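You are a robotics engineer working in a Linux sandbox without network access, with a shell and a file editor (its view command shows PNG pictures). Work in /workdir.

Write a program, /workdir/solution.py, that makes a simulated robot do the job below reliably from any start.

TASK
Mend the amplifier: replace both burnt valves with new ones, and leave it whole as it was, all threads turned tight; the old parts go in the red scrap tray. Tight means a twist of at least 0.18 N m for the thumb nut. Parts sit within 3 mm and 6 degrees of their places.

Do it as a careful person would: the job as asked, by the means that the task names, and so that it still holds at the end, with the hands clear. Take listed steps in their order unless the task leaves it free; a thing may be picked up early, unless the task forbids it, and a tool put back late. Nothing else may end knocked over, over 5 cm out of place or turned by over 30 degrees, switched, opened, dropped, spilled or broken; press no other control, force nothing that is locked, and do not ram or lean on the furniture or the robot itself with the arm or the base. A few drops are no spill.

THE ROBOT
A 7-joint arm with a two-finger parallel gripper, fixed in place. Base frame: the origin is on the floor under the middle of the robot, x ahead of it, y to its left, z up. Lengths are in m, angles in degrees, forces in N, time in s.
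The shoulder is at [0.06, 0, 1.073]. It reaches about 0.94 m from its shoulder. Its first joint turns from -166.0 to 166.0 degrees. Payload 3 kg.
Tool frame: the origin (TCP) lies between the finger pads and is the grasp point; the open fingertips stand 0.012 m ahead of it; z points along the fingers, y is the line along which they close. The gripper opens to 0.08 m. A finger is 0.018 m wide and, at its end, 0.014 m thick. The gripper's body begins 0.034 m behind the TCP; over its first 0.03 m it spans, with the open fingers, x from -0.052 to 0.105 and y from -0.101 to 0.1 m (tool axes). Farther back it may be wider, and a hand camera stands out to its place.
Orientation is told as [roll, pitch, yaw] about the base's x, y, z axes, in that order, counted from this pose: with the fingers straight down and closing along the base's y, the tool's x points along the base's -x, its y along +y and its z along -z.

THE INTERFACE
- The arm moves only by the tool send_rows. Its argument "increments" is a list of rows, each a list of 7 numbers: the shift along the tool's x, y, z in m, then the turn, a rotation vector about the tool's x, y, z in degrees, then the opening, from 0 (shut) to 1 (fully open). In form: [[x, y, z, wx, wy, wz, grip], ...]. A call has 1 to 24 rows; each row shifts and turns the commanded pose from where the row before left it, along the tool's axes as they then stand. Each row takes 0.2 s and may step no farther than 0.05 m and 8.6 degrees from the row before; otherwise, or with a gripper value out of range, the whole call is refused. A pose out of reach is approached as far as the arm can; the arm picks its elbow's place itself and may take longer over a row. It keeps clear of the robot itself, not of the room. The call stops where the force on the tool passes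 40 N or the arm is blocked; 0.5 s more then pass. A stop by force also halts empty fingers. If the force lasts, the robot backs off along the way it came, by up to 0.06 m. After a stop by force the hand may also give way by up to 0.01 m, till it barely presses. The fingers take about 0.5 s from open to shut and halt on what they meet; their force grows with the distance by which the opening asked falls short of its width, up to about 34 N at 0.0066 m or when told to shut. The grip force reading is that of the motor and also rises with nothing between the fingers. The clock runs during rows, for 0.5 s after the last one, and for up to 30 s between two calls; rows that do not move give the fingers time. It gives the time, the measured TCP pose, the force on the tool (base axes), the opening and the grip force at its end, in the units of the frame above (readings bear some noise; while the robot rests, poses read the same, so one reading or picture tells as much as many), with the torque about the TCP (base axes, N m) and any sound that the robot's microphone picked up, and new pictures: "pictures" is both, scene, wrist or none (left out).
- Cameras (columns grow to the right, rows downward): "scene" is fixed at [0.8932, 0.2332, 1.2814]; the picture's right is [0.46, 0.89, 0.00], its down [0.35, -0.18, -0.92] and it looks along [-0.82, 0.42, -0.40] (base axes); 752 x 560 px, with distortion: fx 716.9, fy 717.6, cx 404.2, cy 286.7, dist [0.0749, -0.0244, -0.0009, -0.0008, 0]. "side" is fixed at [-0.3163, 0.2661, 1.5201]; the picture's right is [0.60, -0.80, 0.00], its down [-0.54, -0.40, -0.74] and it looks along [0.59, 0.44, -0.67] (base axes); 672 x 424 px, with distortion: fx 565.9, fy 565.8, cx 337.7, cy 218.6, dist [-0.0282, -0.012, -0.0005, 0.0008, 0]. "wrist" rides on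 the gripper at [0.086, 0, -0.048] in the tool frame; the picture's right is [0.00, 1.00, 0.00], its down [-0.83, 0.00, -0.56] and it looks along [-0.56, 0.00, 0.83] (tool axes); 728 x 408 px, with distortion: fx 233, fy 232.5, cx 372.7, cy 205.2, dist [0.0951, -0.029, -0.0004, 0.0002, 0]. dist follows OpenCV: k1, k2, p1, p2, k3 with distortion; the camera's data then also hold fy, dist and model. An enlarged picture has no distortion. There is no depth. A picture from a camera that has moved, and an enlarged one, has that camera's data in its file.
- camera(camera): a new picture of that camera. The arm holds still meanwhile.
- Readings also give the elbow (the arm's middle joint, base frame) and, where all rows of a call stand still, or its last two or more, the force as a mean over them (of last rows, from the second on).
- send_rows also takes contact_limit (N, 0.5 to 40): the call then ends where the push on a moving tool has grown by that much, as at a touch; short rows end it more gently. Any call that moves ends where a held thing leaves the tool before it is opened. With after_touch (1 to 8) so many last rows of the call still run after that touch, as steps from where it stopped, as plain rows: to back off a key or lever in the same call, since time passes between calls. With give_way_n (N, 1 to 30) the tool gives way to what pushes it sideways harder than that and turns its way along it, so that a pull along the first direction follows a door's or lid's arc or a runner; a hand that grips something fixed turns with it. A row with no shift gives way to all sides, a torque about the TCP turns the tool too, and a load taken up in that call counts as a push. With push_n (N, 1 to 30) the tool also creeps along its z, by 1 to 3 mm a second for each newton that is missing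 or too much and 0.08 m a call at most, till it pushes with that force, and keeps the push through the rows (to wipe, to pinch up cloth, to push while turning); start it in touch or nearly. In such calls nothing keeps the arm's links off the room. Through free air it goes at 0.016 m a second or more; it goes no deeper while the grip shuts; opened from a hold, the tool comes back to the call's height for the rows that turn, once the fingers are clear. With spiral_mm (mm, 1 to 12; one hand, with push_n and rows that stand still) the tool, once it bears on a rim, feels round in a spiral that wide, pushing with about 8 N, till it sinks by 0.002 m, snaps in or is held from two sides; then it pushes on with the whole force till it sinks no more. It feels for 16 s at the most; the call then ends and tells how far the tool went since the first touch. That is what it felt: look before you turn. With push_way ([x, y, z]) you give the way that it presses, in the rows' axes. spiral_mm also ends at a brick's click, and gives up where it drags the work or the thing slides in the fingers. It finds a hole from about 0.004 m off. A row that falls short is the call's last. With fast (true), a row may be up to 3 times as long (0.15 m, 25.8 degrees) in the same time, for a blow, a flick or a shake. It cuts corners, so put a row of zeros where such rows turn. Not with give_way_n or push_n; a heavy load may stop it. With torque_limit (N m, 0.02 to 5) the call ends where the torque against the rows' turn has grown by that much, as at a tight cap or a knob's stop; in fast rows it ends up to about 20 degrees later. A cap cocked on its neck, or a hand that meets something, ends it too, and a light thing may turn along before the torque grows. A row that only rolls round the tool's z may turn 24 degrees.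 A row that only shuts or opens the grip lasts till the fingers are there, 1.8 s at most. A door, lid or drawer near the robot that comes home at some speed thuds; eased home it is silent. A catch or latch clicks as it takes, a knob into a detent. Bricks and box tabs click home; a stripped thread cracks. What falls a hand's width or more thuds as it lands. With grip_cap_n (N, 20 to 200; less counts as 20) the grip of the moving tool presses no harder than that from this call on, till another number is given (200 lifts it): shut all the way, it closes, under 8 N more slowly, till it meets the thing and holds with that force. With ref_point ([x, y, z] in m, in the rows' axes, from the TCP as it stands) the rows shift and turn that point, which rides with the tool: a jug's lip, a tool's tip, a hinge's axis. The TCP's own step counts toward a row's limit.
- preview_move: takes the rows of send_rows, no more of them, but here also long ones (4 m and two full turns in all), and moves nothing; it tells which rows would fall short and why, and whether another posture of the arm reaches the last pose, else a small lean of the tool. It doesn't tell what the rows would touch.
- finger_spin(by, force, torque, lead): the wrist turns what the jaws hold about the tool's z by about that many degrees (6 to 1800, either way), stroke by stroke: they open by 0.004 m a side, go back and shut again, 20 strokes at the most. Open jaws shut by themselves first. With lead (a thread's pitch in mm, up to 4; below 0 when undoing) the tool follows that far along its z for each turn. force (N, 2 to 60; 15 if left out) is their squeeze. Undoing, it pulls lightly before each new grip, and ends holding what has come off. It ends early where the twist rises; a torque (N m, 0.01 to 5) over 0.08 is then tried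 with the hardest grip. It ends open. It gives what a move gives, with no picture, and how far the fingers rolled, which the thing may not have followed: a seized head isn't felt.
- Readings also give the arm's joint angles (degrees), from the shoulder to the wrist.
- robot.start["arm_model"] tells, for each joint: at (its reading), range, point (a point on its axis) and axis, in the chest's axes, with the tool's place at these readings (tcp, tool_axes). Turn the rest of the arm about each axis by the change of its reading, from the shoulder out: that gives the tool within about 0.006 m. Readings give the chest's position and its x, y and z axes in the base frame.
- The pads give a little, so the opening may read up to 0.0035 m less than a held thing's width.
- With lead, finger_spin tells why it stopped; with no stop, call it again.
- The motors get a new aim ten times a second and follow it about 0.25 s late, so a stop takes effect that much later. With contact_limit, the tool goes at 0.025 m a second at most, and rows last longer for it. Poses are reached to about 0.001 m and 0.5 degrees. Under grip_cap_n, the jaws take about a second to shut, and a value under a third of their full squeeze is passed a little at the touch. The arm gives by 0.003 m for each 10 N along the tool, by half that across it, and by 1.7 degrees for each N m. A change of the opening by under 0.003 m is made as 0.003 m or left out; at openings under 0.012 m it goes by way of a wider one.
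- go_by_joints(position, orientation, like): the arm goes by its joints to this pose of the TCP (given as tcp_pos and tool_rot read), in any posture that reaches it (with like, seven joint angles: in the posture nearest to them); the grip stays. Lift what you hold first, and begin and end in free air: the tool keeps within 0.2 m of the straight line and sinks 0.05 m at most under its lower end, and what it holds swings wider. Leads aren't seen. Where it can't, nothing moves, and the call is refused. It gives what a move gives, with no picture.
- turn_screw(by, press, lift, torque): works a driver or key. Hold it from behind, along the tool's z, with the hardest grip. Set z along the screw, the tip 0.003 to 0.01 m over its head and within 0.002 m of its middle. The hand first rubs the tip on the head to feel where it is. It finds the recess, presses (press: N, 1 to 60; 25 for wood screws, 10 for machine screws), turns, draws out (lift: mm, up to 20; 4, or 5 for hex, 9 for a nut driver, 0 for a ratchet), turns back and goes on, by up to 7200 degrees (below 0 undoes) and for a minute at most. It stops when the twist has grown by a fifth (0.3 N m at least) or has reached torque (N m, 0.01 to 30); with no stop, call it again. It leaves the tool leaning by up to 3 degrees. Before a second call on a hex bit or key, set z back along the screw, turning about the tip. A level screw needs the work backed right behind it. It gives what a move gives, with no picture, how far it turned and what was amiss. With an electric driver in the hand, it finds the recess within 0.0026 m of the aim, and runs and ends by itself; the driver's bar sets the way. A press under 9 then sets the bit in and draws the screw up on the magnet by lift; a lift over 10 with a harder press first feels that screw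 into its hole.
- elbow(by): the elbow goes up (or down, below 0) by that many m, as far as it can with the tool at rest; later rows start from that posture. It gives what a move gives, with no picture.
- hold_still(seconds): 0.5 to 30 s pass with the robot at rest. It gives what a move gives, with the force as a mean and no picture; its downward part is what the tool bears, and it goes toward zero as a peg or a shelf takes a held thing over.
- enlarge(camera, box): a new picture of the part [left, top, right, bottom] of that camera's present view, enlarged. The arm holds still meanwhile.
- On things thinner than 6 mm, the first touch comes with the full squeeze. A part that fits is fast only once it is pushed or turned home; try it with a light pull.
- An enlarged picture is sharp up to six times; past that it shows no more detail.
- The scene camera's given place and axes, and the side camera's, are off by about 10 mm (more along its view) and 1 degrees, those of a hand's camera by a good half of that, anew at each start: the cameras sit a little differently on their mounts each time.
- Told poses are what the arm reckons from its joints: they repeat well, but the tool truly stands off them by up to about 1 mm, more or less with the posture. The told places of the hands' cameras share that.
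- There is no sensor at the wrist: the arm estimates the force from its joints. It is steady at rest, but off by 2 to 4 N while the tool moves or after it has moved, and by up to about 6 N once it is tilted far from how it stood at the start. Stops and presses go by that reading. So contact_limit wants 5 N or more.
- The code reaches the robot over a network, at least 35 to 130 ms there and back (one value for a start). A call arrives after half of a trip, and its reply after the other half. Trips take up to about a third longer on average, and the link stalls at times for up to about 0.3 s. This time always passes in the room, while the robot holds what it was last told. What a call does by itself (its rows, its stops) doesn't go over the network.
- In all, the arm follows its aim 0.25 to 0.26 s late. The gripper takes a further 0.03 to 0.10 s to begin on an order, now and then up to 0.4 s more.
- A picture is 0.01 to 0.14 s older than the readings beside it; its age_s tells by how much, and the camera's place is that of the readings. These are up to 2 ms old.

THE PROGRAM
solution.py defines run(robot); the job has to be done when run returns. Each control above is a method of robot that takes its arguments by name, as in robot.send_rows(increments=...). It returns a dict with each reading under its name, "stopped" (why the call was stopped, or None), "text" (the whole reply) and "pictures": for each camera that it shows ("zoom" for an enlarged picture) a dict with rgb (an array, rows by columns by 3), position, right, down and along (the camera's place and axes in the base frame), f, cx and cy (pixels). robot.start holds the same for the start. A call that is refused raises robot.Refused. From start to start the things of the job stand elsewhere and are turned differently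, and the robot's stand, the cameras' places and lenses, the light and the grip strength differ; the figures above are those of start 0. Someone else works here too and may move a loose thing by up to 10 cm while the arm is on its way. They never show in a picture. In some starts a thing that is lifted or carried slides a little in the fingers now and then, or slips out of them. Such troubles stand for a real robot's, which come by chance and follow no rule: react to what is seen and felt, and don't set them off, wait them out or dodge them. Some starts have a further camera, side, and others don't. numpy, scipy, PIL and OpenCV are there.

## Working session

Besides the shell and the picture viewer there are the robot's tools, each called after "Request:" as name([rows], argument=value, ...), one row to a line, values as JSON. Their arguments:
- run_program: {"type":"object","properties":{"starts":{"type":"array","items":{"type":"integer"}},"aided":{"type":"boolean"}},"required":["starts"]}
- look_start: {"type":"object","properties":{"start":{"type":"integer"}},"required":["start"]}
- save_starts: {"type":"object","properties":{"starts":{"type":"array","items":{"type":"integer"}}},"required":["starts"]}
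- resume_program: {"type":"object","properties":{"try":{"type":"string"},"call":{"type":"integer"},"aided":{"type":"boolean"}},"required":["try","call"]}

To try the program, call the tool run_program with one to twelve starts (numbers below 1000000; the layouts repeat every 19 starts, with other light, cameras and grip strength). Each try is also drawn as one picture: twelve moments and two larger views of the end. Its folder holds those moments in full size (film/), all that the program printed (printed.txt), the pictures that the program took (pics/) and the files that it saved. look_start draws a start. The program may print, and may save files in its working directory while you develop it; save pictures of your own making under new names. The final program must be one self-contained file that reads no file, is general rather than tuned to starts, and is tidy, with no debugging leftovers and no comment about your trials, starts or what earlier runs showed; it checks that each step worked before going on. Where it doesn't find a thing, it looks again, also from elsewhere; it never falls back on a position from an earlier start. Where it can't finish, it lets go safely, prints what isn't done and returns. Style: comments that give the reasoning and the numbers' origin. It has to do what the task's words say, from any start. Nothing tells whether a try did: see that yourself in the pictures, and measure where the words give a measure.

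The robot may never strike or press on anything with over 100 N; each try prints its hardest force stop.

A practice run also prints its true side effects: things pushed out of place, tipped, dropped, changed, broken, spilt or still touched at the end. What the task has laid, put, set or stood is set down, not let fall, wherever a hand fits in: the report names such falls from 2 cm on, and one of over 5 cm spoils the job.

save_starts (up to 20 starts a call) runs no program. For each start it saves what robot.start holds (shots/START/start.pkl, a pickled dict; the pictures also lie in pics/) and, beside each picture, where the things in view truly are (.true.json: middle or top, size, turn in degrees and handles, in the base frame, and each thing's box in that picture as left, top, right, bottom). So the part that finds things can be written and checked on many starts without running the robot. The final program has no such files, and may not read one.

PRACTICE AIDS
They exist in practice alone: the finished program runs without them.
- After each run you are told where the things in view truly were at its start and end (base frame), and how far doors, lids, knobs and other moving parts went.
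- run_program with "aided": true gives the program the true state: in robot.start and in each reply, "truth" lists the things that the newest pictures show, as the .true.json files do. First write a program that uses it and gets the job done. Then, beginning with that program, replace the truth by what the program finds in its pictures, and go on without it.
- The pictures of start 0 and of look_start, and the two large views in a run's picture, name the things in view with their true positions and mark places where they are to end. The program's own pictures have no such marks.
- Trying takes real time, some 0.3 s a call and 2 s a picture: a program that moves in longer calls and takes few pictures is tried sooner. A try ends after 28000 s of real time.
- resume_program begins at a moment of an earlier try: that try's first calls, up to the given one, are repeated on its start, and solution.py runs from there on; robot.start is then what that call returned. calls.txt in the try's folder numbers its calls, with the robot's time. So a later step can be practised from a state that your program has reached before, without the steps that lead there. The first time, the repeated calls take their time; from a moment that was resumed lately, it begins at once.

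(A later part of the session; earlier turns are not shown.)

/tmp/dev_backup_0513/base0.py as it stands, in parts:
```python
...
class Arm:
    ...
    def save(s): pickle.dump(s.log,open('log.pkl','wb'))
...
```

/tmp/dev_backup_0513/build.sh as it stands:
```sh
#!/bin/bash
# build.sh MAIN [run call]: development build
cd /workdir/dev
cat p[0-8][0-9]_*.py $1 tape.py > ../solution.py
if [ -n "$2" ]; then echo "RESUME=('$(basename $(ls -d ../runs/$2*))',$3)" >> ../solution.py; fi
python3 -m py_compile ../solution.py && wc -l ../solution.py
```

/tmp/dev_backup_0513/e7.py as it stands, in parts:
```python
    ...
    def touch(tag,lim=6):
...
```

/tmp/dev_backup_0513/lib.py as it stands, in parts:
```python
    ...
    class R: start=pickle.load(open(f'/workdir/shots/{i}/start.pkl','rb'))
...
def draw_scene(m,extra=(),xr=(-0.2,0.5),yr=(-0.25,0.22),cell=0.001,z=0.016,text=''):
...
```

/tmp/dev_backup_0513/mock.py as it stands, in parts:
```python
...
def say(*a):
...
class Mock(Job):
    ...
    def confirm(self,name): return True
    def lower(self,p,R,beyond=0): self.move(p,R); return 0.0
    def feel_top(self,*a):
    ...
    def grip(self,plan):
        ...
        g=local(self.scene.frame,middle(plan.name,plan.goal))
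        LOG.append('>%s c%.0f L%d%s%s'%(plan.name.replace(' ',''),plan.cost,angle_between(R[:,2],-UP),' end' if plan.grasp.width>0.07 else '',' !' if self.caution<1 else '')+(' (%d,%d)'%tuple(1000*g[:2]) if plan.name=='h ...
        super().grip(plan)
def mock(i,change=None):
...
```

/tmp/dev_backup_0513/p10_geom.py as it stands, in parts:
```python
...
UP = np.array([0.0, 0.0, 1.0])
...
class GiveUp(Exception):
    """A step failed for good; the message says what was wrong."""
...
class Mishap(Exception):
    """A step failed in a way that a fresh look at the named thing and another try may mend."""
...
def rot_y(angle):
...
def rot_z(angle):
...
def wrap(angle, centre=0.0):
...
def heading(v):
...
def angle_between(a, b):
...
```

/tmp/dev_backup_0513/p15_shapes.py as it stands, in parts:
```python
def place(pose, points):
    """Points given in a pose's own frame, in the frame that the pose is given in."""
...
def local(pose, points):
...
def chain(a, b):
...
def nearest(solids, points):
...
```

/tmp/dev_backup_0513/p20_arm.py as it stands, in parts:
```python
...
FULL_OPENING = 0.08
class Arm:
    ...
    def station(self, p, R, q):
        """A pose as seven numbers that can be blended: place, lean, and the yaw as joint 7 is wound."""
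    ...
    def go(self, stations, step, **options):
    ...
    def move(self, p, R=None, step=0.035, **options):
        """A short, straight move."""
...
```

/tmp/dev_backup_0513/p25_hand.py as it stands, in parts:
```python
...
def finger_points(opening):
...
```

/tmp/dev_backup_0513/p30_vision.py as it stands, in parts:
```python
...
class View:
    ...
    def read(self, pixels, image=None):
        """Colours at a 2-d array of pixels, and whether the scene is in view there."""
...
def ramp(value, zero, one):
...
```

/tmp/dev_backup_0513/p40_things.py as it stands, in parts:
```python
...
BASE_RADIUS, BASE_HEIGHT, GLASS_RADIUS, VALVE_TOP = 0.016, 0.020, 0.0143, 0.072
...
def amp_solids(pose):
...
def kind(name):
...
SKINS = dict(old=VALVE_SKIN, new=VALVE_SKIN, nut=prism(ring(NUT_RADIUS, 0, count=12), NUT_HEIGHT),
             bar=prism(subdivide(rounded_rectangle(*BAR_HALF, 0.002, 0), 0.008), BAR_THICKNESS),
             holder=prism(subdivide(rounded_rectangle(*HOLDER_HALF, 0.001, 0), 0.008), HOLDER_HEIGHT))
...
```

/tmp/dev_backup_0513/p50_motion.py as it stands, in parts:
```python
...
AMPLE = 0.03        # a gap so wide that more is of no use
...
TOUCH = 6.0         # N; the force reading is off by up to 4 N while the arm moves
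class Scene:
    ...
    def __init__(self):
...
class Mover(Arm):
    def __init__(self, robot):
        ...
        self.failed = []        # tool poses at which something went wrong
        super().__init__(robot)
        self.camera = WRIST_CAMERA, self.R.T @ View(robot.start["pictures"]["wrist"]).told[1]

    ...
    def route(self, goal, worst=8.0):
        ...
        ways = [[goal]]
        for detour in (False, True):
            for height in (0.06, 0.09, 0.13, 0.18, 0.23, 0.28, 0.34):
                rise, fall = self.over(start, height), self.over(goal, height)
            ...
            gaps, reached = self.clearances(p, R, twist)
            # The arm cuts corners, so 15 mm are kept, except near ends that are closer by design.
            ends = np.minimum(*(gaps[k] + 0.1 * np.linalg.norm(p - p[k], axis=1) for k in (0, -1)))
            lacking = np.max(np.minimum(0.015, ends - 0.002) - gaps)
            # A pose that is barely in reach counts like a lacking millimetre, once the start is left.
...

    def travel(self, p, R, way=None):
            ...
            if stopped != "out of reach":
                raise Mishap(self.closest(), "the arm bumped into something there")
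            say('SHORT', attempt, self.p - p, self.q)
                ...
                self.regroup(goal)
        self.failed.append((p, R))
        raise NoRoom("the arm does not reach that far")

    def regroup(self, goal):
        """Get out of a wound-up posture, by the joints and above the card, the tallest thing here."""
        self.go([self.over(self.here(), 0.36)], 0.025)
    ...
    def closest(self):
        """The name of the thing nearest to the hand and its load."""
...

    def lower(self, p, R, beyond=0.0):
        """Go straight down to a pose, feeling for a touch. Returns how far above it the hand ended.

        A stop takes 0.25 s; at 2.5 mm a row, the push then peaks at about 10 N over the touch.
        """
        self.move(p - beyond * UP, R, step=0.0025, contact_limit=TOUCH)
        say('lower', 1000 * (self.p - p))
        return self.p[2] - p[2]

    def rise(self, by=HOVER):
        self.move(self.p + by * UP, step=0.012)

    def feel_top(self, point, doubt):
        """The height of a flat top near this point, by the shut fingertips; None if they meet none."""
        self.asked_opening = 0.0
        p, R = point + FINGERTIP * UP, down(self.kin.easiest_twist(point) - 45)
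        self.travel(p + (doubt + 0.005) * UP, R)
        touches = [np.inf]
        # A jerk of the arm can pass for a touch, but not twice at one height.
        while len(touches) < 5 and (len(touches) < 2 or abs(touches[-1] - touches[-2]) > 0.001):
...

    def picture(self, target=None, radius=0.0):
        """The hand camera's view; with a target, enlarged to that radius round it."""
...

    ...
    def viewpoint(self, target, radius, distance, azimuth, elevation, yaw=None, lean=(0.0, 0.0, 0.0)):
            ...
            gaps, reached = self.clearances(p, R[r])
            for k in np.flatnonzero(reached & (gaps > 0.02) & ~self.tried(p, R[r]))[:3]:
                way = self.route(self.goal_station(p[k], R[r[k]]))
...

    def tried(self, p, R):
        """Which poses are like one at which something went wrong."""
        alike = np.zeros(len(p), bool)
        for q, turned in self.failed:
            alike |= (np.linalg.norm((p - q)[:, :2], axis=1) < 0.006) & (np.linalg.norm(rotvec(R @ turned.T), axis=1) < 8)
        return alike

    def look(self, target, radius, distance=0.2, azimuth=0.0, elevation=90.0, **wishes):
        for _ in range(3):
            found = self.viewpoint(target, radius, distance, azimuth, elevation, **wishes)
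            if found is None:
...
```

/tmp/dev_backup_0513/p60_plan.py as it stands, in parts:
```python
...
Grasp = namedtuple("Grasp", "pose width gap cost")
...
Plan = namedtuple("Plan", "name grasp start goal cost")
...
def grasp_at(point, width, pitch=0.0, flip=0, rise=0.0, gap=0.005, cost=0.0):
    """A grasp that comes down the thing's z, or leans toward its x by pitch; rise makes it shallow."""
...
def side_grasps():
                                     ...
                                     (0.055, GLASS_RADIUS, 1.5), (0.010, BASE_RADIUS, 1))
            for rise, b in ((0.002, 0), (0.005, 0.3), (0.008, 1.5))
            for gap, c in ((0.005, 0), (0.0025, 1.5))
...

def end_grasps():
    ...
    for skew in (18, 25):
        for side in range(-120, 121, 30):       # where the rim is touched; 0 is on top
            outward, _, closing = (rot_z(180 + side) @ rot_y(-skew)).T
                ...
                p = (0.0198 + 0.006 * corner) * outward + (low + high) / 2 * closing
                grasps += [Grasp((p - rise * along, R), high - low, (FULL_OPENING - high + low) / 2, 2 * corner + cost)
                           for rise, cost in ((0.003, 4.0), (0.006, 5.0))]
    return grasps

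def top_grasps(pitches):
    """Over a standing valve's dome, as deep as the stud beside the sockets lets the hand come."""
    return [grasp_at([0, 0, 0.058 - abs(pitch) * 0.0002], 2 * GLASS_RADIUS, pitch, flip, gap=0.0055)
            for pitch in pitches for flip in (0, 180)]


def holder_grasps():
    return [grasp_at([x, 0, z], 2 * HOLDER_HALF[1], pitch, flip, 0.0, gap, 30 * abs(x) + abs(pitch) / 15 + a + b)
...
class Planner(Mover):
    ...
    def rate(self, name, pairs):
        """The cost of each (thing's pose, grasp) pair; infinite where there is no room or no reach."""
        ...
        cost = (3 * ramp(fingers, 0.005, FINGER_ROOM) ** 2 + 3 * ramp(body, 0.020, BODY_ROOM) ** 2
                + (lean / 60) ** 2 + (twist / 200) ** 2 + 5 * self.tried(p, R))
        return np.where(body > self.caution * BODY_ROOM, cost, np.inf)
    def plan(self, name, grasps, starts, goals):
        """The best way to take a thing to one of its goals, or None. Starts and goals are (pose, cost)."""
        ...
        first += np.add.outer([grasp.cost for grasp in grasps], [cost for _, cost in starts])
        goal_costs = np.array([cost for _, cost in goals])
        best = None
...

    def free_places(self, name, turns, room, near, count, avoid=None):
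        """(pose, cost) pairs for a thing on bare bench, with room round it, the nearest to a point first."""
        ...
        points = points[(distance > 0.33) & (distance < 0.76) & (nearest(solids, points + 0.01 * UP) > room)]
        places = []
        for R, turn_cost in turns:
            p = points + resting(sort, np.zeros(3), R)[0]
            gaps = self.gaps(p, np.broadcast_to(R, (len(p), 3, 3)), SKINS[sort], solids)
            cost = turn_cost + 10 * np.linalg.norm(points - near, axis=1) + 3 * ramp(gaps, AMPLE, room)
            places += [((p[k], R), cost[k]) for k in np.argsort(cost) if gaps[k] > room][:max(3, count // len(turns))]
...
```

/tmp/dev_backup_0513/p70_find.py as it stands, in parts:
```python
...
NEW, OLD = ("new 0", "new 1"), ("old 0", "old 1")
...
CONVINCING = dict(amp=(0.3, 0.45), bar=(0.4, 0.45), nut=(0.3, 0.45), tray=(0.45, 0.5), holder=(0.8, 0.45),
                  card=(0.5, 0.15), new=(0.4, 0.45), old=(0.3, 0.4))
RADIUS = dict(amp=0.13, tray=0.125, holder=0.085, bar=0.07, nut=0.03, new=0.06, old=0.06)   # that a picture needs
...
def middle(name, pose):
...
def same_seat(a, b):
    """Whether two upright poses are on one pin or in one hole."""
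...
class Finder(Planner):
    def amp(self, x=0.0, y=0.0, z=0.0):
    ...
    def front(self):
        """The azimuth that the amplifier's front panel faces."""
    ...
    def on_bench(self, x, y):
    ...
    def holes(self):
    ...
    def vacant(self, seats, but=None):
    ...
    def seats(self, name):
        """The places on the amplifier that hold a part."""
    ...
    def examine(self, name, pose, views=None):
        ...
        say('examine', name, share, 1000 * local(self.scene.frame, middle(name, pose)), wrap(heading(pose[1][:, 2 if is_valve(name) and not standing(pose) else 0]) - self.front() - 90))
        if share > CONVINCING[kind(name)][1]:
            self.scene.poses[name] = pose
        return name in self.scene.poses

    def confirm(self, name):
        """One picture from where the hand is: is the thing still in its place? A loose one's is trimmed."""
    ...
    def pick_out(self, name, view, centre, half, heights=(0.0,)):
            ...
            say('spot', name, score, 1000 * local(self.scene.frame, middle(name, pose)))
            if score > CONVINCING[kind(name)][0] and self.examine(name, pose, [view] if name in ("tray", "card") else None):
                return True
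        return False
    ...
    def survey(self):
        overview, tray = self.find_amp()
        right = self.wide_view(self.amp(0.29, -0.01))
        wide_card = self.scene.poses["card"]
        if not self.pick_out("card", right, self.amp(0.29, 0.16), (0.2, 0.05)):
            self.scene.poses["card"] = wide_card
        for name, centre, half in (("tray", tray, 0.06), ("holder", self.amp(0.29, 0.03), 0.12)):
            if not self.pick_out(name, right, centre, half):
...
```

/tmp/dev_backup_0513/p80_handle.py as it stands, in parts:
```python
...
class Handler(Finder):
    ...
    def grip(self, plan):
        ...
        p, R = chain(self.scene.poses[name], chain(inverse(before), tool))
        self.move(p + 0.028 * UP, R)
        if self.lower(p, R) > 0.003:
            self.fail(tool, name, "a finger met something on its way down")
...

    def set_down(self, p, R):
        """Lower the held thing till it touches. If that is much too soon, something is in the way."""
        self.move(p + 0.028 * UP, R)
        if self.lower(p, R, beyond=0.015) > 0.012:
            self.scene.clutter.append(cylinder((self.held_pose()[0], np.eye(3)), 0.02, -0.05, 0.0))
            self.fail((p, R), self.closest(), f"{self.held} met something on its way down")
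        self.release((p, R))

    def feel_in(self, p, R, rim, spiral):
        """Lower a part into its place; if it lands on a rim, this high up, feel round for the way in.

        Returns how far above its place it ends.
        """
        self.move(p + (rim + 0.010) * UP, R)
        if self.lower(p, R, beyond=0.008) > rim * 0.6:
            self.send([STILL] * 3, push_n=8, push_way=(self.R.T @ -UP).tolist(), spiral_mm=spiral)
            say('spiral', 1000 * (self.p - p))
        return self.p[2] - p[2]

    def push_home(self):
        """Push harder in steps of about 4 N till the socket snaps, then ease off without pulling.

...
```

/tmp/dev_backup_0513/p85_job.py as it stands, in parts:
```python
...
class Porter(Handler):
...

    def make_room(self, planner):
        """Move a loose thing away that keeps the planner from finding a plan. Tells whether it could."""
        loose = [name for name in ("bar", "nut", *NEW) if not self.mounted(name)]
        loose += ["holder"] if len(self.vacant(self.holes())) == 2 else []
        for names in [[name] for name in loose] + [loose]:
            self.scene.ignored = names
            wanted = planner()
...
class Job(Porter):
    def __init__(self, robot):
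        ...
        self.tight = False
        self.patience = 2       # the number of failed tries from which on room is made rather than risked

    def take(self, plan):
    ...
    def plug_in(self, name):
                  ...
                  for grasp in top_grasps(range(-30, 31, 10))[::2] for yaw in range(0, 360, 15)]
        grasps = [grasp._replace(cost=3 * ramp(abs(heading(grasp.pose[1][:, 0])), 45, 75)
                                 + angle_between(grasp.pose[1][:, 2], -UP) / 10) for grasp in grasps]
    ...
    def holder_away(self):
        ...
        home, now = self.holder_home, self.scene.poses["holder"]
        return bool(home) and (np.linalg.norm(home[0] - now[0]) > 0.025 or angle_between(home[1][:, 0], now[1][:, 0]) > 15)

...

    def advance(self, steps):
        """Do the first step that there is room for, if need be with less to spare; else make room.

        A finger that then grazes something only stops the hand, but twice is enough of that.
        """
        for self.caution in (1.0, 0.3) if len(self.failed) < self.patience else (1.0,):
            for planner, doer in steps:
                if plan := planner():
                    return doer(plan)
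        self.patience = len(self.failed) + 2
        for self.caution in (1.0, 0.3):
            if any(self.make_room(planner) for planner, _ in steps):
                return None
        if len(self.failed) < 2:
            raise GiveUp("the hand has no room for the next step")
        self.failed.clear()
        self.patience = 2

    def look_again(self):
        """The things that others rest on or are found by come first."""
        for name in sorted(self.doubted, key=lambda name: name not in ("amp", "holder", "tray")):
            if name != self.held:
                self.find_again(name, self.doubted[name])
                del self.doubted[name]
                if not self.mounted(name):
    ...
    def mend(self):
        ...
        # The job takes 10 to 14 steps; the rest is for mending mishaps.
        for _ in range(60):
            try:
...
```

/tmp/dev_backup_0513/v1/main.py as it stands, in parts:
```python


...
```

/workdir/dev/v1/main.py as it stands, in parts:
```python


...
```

```bash
cd /workdir/dev; cat > ed.py <<'E'
import re,sys
def sub(fn,old,new,count=1):
    s=open(fn).read()
    assert s.count(old)>=1,(fn,'missing',old[:70])
    assert count!=1 or s.count(old)==1,(fn,'many',old[:70])
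    open(fn,'w').write(s.replace(old,new))
def between(fn,a,b,new):
    s=open(fn).read(); i=s.index(a); j=s.index(b,i+1) if b else len(s)
    assert s.count(a)==1,(fn,'many',a)
    open(fn,'w').write(s[:i]+new+s[j:])
E
python3 - <<'E'
from ed import *
f='p50_motion.py'
between(f,'    def lower(self','    def rise(self','''    def lower(self, p, R, beyond=0.0):
        """Go straight down to a pose, feeling for a touch. Returns how far above it the hand ended.

        A stop takes 0.25 s; at 2.5 mm a row, the push then peaks at about 10 N over the touch.
        A jerk of the arm can pass for a touch, but not twice at one height.
        """
        last = np.inf
        for _ in range(4):
            stations = [self.station([*p[:2], z], R, self.q) for z in (self.p[2], p[2] - beyond)]
            stopped = self.go(stations, 0.0025, contact_limit=TOUCH)
            say('lower', 1000 * (self.p - p))
            if not stopped or self.p[2] < p[2] + 0.0035 or abs(self.p[2] - last) < 0.0015:
                break
            last = self.p[2]
            self.rise(0.006)
        return self.p[2] - p[2]

''')
between(f,'        touches = [np.inf]\n','    def picture(self','''        lowest = doubt + 0.005
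        height = self.lower(p - lowest * UP, R) - lowest
        self.rise()
        return point[2] + height if height > -doubt else None

''')
between(f,'    def tried(self','    def look(self','''    def tried(self, p, R):
        """For each pose, how often something went wrong at one that takes up about the same room."""
        count = np.zeros(len(p))
        for q, turned in self.failed:
            closing = 90 - np.abs(90 - angle_between(R[..., 1], turned[:, 1]))
            count += np.exp(-(np.linalg.norm(p - q, axis=1) / 0.03) ** 2 - (closing / 25) ** 2
                            - (angle_between(R[..., 2], turned[:, 2]) / 25) ** 2)
        return count

''')
sub(f,'~self.tried(p, R[r]))','(self.tried(p, R[r]) < 0.5))')
sub(f,'''            # The arm cuts corners, so 15 mm are kept, except near ends that are closer by design.
''','''            # The arm cuts corners, so 15 mm are kept, and 10 more for a load that may have slid;
            # except near ends that are closer by design.
''')
sub(f,'np.minimum(0.015, ends - 0.002)','np.minimum(0.025 if self.held else 0.015, ends - 0.002)')
sub(f,'''                raise Mishap(self.closest(), "the arm bumped''','''                self.failed.append((p, R))
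                self.bumps += 1
                if self.bumps > 3:
                    raise GiveUp("the arm keeps bumping into things that it does not know of")
                raise Mishap(self.closest(), "the arm bumped''')
sub(f,'''        super().__init__(robot)
        self.camera''','''        self.bumps = 0
        super().__init__(robot)
        self.camera''')
sub(f,'''        for detour in (False, True):
            for height in (0.06, 0.09, 0.13, 0.18, 0.23, 0.28, 0.34):''','''        for detour in (False, True):
            for height in (0.06, 0.09, 0.13, 0.18, 0.23, 0.28, 0.34):''')

f='p60_plan.py'
sub(f,'for rise, b in ((0.002, 0), (0.005, 0.3), (0.008, 1.5))','for rise, b in ((-0.001, 0), (0.002, 0.3), (0.005, 1), (0.008, 2.5))')
sub(f,'for side in range(-120, 121, 30):       # where the rim is touched; 0 is on top','for side in (-120, -90, -60, 60, 90, 120):      # where the rim is touched; 0 is on top')
sub(f,'''                grasps += [Grasp((p - rise * along, R), high - low, (FULL_OPENING - high + low) / 2, 2 * corner + cost)
                           for rise, cost in ((0.003, 4.0), (0.006, 5.0))]''','''                grasps += [Grasp((p - rise * along, R), high - low, (FULL_OPENING - high + low) / 2, 5 * corner + cost)
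                           for rise, cost in ((0.0, 4.0), (0.003, 4.3), (0.006, 5.5)) if rise < 0.005 or abs(side) > 60]''')
between(f,'def top_grasps','def holder_grasps','''def top_grasps(pitches):
    """Over a standing valve's dome. The deeper it is held, the farther it can slide without falling."""
    return [grasp_at([0, 0, z], 2 * GLASS_RADIUS, pitch, flip, gap=0.0055, cost=cost)
            for pitch in pitches for z, cost in ((0.044, 0), (0.050, 1), (0.057, 3)) for flip in (0, 180)]


''')
sub(f,'5 * self.tried(p, R)','6 * self.tried(p, R)')
sub(f,'''            cost = turn_cost + 10 * np.linalg.norm(points - near, axis=1) + 3 * ramp(gaps, AMPLE, room)''','''            cost = turn_cost + 10 * np.linalg.norm(points - near, axis=1) + 3 * ramp(gaps, AMPLE, room) + brink''')
sub(f,'''        places = []
        for R, turn_cost''','''        brink = 10 * ramp(local(frame, points)[:, 1] - self.scene.edge, 0.08, 0.02)     # things roll when let go
        places = []
        for R, turn_cost''')

f='p70_find.py'
sub(f,'card=(0.5, 0.15)','card=(0.5, 0.6)')
sub(f,'''        right = self.wide_view(self.amp(0.29, -0.01))
        wide_card = self.scene.poses["card"]
        if not self.pick_out("card", right, self.amp(0.29, 0.16), (0.2, 0.05)):
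            self.scene.poses["card"] = wide_card
''','''        wide_card, corner = self.scene.poses["card"], self.amp(0.29, 0.16)
        if not self.pick_out("card", self.wide_view(corner), corner, (0.2, 0.05)):
            self.scene.poses["card"] = wide_card
        right = self.wide_view(self.amp(0.29, -0.01))
''')
sub(f,'''        if share > CONVINCING[kind(name)][1]:
            self.scene.poses[name] = pose
''','''        if share > CONVINCING[kind(name)][1] and not self.sunk(name, pose):
            self.scene.poses[name] = pose
''')
sub(f,'''    def confirm(self, name):''','''    def sunk(self, name, pose):
        """Whether a loose thing would be inside the amplifier there; its black parts can pass for a valve."""
        if kind(name) not in SKINS or any(same_seat(pose, seat) for seat in self.seats(name)):
            return False
        return nearest(amp_solids(self.scene.poses["amp"])[2:], place(pose, SKINS[kind(name)])).min() < -0.005

    def confirm(self, name):''')
sub(f,'''            if score > CONVINCING[kind(name)][0] and self.examine(name, pose, [view] if name in ("tray", "card") else None):
                return True''','''            if score > CONVINCING[kind(name)][0] and self.examine(name, pose, [view] if name in ("tray", "card") else None):
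                return True''')

f='p80_handle.py'
sub(f,'''        self.move(p + 0.028 * UP, R)
        if self.lower(p, R) > 0.003:''','''        if self.lower(p, R) > 0.0035:''')
between(f,'    def set_down(self','    def push_home','''    def set_down(self, p, R):
        """Lower the held thing till it touches.

        If that is much too soon, something is in the way. If it is so at other places too, the thing
        has slid in the fingers, and the touch is the bench after all.
        """
        if self.lower(p, R, beyond=0.015) > 0.012 * (1 + self.refusals):
            self.fail((p, R), self.closest(), f"{self.held} met something on its way down")
        self.release((p, R))

    def feel_in(self, p, R, rim, spiral):
        """Lower a part into its place; if it lands on a rim, this high up, feel round for the way in.

        Returns how far above its place it ends.
        """
        if 0.6 * rim < self.lower(p, R, beyond=0.008) < rim + 0.005:
            self.send([STILL] * 3, push_n=8, push_way=(self.R.T @ -UP).tolist(), spiral_mm=spiral)
            say('spiral', 1000 * (self.p - p))
        return self.p[2] - p[2]

''')

f='p85_job.py'
between(f,'    def make_room(self','            self.scene.ignored = names','''    def make_room(self, planner):
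        """Move a loose thing away that keeps the planner from finding a plan. Tells whether it could."""
        loose = [name for name in ("bar", "nut", *NEW) if not self.mounted(name)]
        loose += ["holder"] if len(self.vacant(self.holes())) == 2 else []
        for names in [[name] for name in loose] + [loose]:
''')
between(f,'    def advance(self','    def look_again','''    def advance(self, steps):
        """Do the first step that there is room for, if need be with less to spare; else make room.

        A finger that grazes something only stops the hand, but after two failed tries, making room
        comes before that risk.
        """
        def do_step():
            for planner, doer in steps:
                if plan := planner():
                    doer(plan)
                    return True
            return False

        def make_room():
            return any(self.make_room(planner) for planner, _ in steps)

        second, third = (0.3, do_step), (1.0, make_room)
        for self.caution, action in ((1.0, do_step), *((second, third) if len(self.failed) < 2 else (third, second)),
                                     (0.3, make_room)):
            if action():
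                return
        raise GiveUp("the hand has no room for the next step")

''')
sub(f,'''        self.patience = 2       # the number of failed tries from which on room is made rather than risked
''','')
sub(f,'return bool(home) and (np.linalg.norm(home[0] - now[0]) > 0.025 or angle_between(home[1][:, 0], now[1][:, 0]) > 15)','return bool(home and (np.linalg.norm(home[0] - now[0]) > 0.025 or angle_between(home[1][:, 0], now[1][:, 0]) > 15))')
sub(f,'''grasp._replace(cost=3 * ramp(abs''','''grasp._replace(cost=grasp.cost + 2 * ramp(abs''')
E
grep -n "top_grasps" p*.py; sed -i 's/def lower(self,p,R,beyond=0): self.move(p,R); return 0.0/def lower(self,p,R,beyond=0):\n        self.move(p,R); return 0.014 if self.feeling else 0.0/' mock.py; sed -i "s/' end' if plan.grasp.width>0.07 else ''/' end' if plan.grasp.width>0.07 else ' z%d'%(1000*plan.grasp.pose[0][2]) if is_valve(plan.name) and standing(plan.start) else ''/" mock.py; ./mk mock.py $(seq 0 18)
```

```text
p60_plan.py:54:def top_grasps(pitches):
p85_job.py:32:            return [(top_grasps(range(-40, 41, 10)), spun(pose, range(0, 360, 15)))]
p85_job.py:270:                  for grasp in top_grasps(range(-30, 31, 10))[::2] for yaw in range(0, 360, 15)]
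Still running in the background as job /tmp/bash_jobs.1000/ba8de2fa769a (pid 6208).
```

```bash
cat /tmp/bash_jobs.1000/ba8de2fa769a/stdout | tail -19 | sed -e 's/>nut c[0-9]* L0 >bar c[0-9]* L0//' -e 's/>bar c[0-9]* L0 >nut c[0-9]* L0//' | cut -c1-330
```

```text
0 OK 31s 152calls  >old0 c3 L39 z44 >old1 c4 L39 z44 >new0 c8 L1 end (30,-145) >new0 c3 L21 >new0 c3 L9 z44 >new1 c14 L32 end ! (15,-145) >new1 c3 L21 >new1 c3 L19 z44 
2 FAIL the hand has no room to plug new 0 in 30s 109calls  >old0 c3 L39 z44 >old1 c4 L39 z44 >new1 c8 L1 end (180,-145) >new1 c3 L21 >new1 c3 L9 z44 >new0 c13 L28 ! (15,-145) >new0 c3 L21
4 OK 29s 149calls  >old0 c3 L39 z44 >old1 c3 L39 z44 >new0 c7 L9 (0,-130) MISS6 >new0 c3 L21 >new0 c3 L19 z44 >new1 c9 L16 end (-14,-130) >new1 c3 L21 >new1 c3 L9 z44 
6 OK 31s 147calls  >old0 c4 L39 z44 >old1 c3 L39 z44 >new1 c6 L1 (29,-145) >new1 c3 L21 >new1 c2 L19 z44 >new0 c8 L1 end (165,-100) >new0 c4 L21 >new0 c3 L9 z44 
8 OK 33s 147calls  >old0 c3 L39 z44 >old1 c4 L39 z44 >new0 c4 L1 (15,-145) >new0 c3 L21 >new0 c3 L9 z44 >new1 c7 L12 (15,-145) >new1 c3 L21 >new1 c3 L19 z44 
10 OK 34s 148calls  >old0 c4 L39 z44 >old1 c4 L29 z44 >new1 c4 L1 (15,-145) >new1 c2 L21 >new1 c3 L19 z44 >new0 c10 L1 end (15,-145) MISS6 >new0 c2 L21 >new0 c3 L9 z44 
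12 OK 51s 168calls  >old0 c3 L39 z44 >old1 c3 L39 z44 >new1 c7 L1 end (29,-145) >new1 c3 L21 >new1 c3 L19 z44 >holder c5 L0 ! (270,5) >new0 c12 L8 end ! (0,-145) >new0 c3 L21 MISS1 >new0 c3 L19 z44  >holder c1 L0 (275,51)
14 OK 28s 149calls  >old0 c3 L39 z44 >old1 c4 L39 z44 >new0 c7 L1 end (29,-145) >new0 c3 L21 >new0 c2 L19 z44 >new1 c11 L23 end (29,-145) >new1 c3 L21 >new1 c3 L9 z44 
16 OK 34s 146calls  >old0 c4 L29 z44 >old1 c4 L39 z44 >new1 c4 L1 (15,-145) >new1 c3 L21 >new1 c2 L19 z44 >new0 c7 L1 end (15,-145) >new0 c3 L21 >new0 c3 L9 z44 
18 OK 22s 137calls  >old0 c3 L39 z44 >old1 c4 L29 z44 >new1 c3 L21 >new1 c3 L19 z44 >new0 c11 L24 end ! (29,-130) >new0 c3 L21 >new0 c3 L19 z44 
1 FAIL too many steps went wrong 386s 562calls  >old0 c3 L39 z44 >old1 c4 L29 z44 >new1 c3 L1 (15,-145) >new1 c3 L21 >new1 c3 L9 z44 >bar c5 L0 ! >holder c13 L7 ! (-14,-129) >bar c7 L0 >holder c5 L0 (255,5) >new0 c16 L18 ! (15,-160) >holder c4 L0 (255,5) >holder c4 L0 (255,5) >holder c4 L0 (255,5) >holder c4 L0 (255,5) >holder c
3 OK 34s 152calls  >old0 c4 L29 z44 >old1 c4 L39 z44 >new1 c7 L1 (29,-145) MISS8 >new1 c2 L21 >new1 c3 L19 z44 >new0 c13 L21 end ! (29,-145) MISS5 MISS5 >new0 c2 L21 >new0 c3 L19 z44 
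5 OK 28s 151calls  >old0 c4 L29 z44 >old1 c3 L39 z44 >new0 c5 L7 (29,-145) >new0 c3 L21 >new0 c3 L9 z44 >new1 c7 L1 end (29,-145) >new1 c3 L21 >new1 c3 L9 z44 
7 OK 16s 109calls  >old0 c4 L39 z44 >old1 c3 L39 z44 >new1 c2 L19 z44 >new0 c7 L11 >new0 c3 L19 z44 
9 OK 30s 150calls  >old0 c4 L39 z44 >old1 c3 L39 z44 >new1 c5 L1 (29,-145) >new1 c2 L21 >new1 c2 L19 z44 >new0 c7 L1 end (29,-145) >new0 c2 L21 >new0 c3 L19 z44 
11 OK 33s 136calls  >old0 c4 L29 z44 MISS4 >old1 c3 L39 z44 >new0 c7 L22 >new0 c3 L19 z44 >new1 c4 L12 (15,-145) >new1 c3 L21 >new1 c3 L9 z44 
13 OK 34s 147calls  >old0 c4 L39 z44 >old1 c3 L39 z44 >new0 c8 L17 (15,-130) >new0 c2 L21 >new0 c3 L9 z44 >new1 c8 L1 end (-105,-130) >new1 c3 L21 >new1 c3 L19 z44 
15 OK 44s 167calls  >old0 c4 L29 z44 MISS1 >old1 c3 L39 z44 >new1 c8 L8 end (29,-145) >new1 c2 L21 >new1 c2 L9 z44 >holder c6 L14 (345,5) >new0 c7 L12 (15,-145) >new0 c3 L21 >new0 c3 L9 z44  >holder c0 L0 (237,22)
17 OK 29s 151calls  >old0 c4 L39 z44 >old1 c3 L39 z50 >new0 c8 L8 end (-105,-130) >new0 c3 L21 >new0 c3 L9 z44 >new1 c8 L1 end (-105,-130) >new1 c3 L21 >new1 c3 L19 z44 
```

```bash
cd /workdir/dev; cat > t42.py <<'E'
from mock import *
i=int(sys.argv[1])
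class Stop(Exception): pass
def ch(j):
    old=j.upright
    def up(plan):
        print(plan.name,plan.cost,{n:np.round(1000*local(j.scene.frame,middle(n,p))).astype(int).tolist() for n,p in j.scene.poses.items()})
        name=plan.name
        yaws = j.front() + np.arange(0, 360, 30)
        turns = [(rot_z(yaw) @ rot_y(92), abs(wrap(yaw - j.front())) / 90) for yaw in yaws]
        places = j.free_places(name, turns, 0.012, j.on_bench(0.10, -0.13), 96)
        later = j.rate(name, [(pose, UPRIGHTING) for pose, _ in places])
        for (p,c),l in list(zip(places,later))[:30]: print(np.round(1000*local(j.scene.frame,middle(name,p))), round(wrap(heading(p[1][:,2])-j.front())), round(c,2), round(l,2))
        raise GiveUp('x')
    j.upright=up
mock(i,ch)
E
python3 t42.py 8
```

```text
new 0 3.500467661215909 {'amp': [0, 0, 54], 'card': [275, 147, 8], 'tray': [279, -107, 8], 'holder': [255, 66, 8], 'new 0': [325, 19, 15], 'new 1': [361, 85, 15], 'nut': [-45, -115, 8], 'bar': [90, -129, 8], 'old 0': [319, -111, 20], 'old 1': [257, -125, 20]}
[  15. -145.   16.] 0 1.77 0.2
[  29. -146.   16.] 30 1.96 0.14
[ 134. -101.   16.] 30 2.05 1.78
[-105. -130.   16.] 0 2.05 inf
[  15. -130.   16.] 0 2.06 0.2
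[-120. -130.   16.] 0 2.2 inf
[  29. -131.   16.] 30 2.3 1.0
[-135. -130.   16.] 0 2.35 inf
[ 150. -100.   16.] 0 2.35 inf
[-106. -131.   16.] 30 2.38 0.23
[-121. -131.   16.] 30 2.53 1.95
[-119. -131.   16.] -30 2.53 inf
[   1. -146.   16.] -30 2.82 0.31
[ 150. -115.   16.] 0 2.83 inf
[  14. -116.   16.] 30 2.85 0.15
[-119. -129.   16.] 60 2.87 1.26
[-105. -145.   16.] 0 2.89 inf
[   1. -131.   16.] -30 2.94 inf
[ 134. -116.   16.] 30 3.11 inf
[-134. -131.   16.] -30 3.12 inf
[  14. -131.   16.] 30 3.14 0.15
[136. -84.  16.] 60 3.26 inf
[136. -99.  16.] -150 3.37 inf
[-119. -146.   16.] -30 3.37 inf
[-121. -131.   16.] -120 3.53 inf
[  31. -144.   16.] -150 3.55 inf
[151. -86.  16.] -30 3.62 0.98
[-121. -114.   16.] -60 3.7 inf
[-119. -144.   16.] 60 3.71 0.13
[ 151. -101.   16.] -30 3.75 0.26
8 FAIL x 15s 44calls >nut c0 L0 >bar c3 L0 >old0 c3 L39 z44 >old1 c4 L39 z44
```

```bash
cd /workdir/dev; python3 - <<'E'
from ed import *
f='p60_plan.py'
sub(f,'''        brink = 10 * ramp(local(frame, points)[:, 1] - self.scene.edge, 0.08, 0.02)     # things roll when let go
''','''        # Round things may roll when they are let go.
        brink = 10 * ramp(local(frame, points)[:, 1] - self.scene.edge, 0.07, 0.02) * (sort in ("new", "nut"))
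''')
between(f,'        goal_costs = np.array','    def free_places','''        goal_costs, order = np.array([cost for _, cost in goals]), np.argsort(first.min(1))
        best = None
        # The grasps that suit the start best are tried at the goals, some 200 pairs at a time.
        for batch in np.array_split(order, min(len(order), len(order) * len(goals) // 200 + 1))[:60]:
            if first[batch].min() + goal_costs.min() >= (best.cost if best else np.inf):
                break
            total = self.rate(name, [(pose, grasps[k]) for k in batch for pose, _ in goals]).reshape(len(batch), -1)
            total += np.add.outer(first[batch].min(1), goal_costs)
            if total.min() < (best.cost if best else np.inf):
                k, goal = np.unravel_index(total.argmin(), total.shape)
                best = Plan(name, grasps[batch[k]], starts[first[batch[k]].argmin()][0], goals[goal][0], total.min())
        return best

''')
E
sed -i 's/for _ in range(60):/for _ in range(50):/' p85_job.py
cat > t43.py <<'E'
from mock import *
i=int(sys.argv[1]); ims=[]
def ch(j):
    old=j.grip
    def up(plan):
        if plan.name in NEW+('holder',) or len(ims):
            T=chain(plan.start,plan.grasp.pose); G=chain(plan.goal,plan.grasp.pose)
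            f=finger_points(plan.grasp.width+2*plan.grasp.gap).reshape(-1,3)
            ims.append(draw_scene(j,[(place(T,f),(0,160,0)),(place(G,f),(255,0,255))],cell=0.002,text='%s %.1f'%(plan.name,plan.cost)))
        if len(ims)>=9: raise GiveUp('x')
        old(plan)
    j.grip=up
mock(i,ch)
util.save('/workdir/pics/a.png',util.tile(ims,3))
E
timeout 500 python3 t43.py 1 & python3 mock.py 2; wait
```

```text
2 OK 34s 150calls >nut c0 L0 >bar c1 L0 >old0 c3 L39 z44 >old1 c4 L39 z44 >new1 c7 L1 end (90,-145) >new1 c3 L21 >new1 c3 L9 z44 >new0 c11 L28 ! (105,-145) >new0 c3 L21 >new0 c8 L9 z56 >bar c1 L0 >nut c0 L0
1 FAIL x 76s 138calls >nut c0 L0 >bar c2 L0 >old0 c3 L39 z44 >old1 c4 L29 z44 >new1 c1 L1 (105,-130) >new1 c3 L21 >new1 c3 L9 z44 >holder c13 L7 ! (-14,-129) >holder c5 L0 (255,5) >new0 c16 L30 ! (120,-130) >new0 c3 L21 >new0 c3 L19 z44
```

View /workdir/pics/a.png

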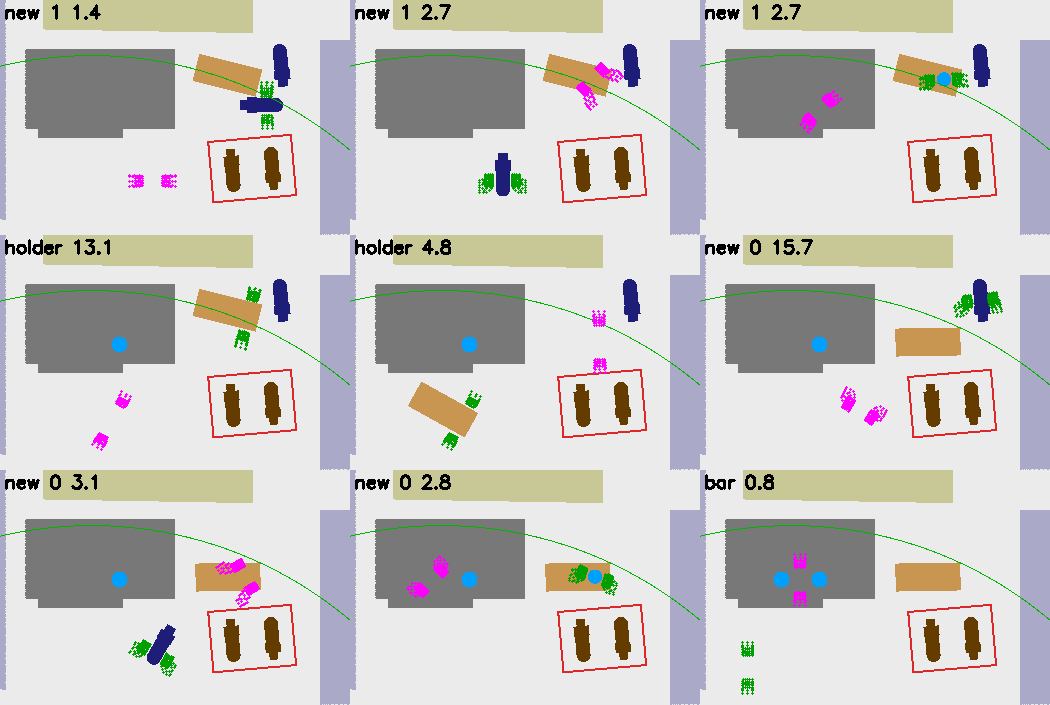

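```bash
cd /workdir/dev; ./build.sh main.py
```

```text
2311 ../solution.py
```

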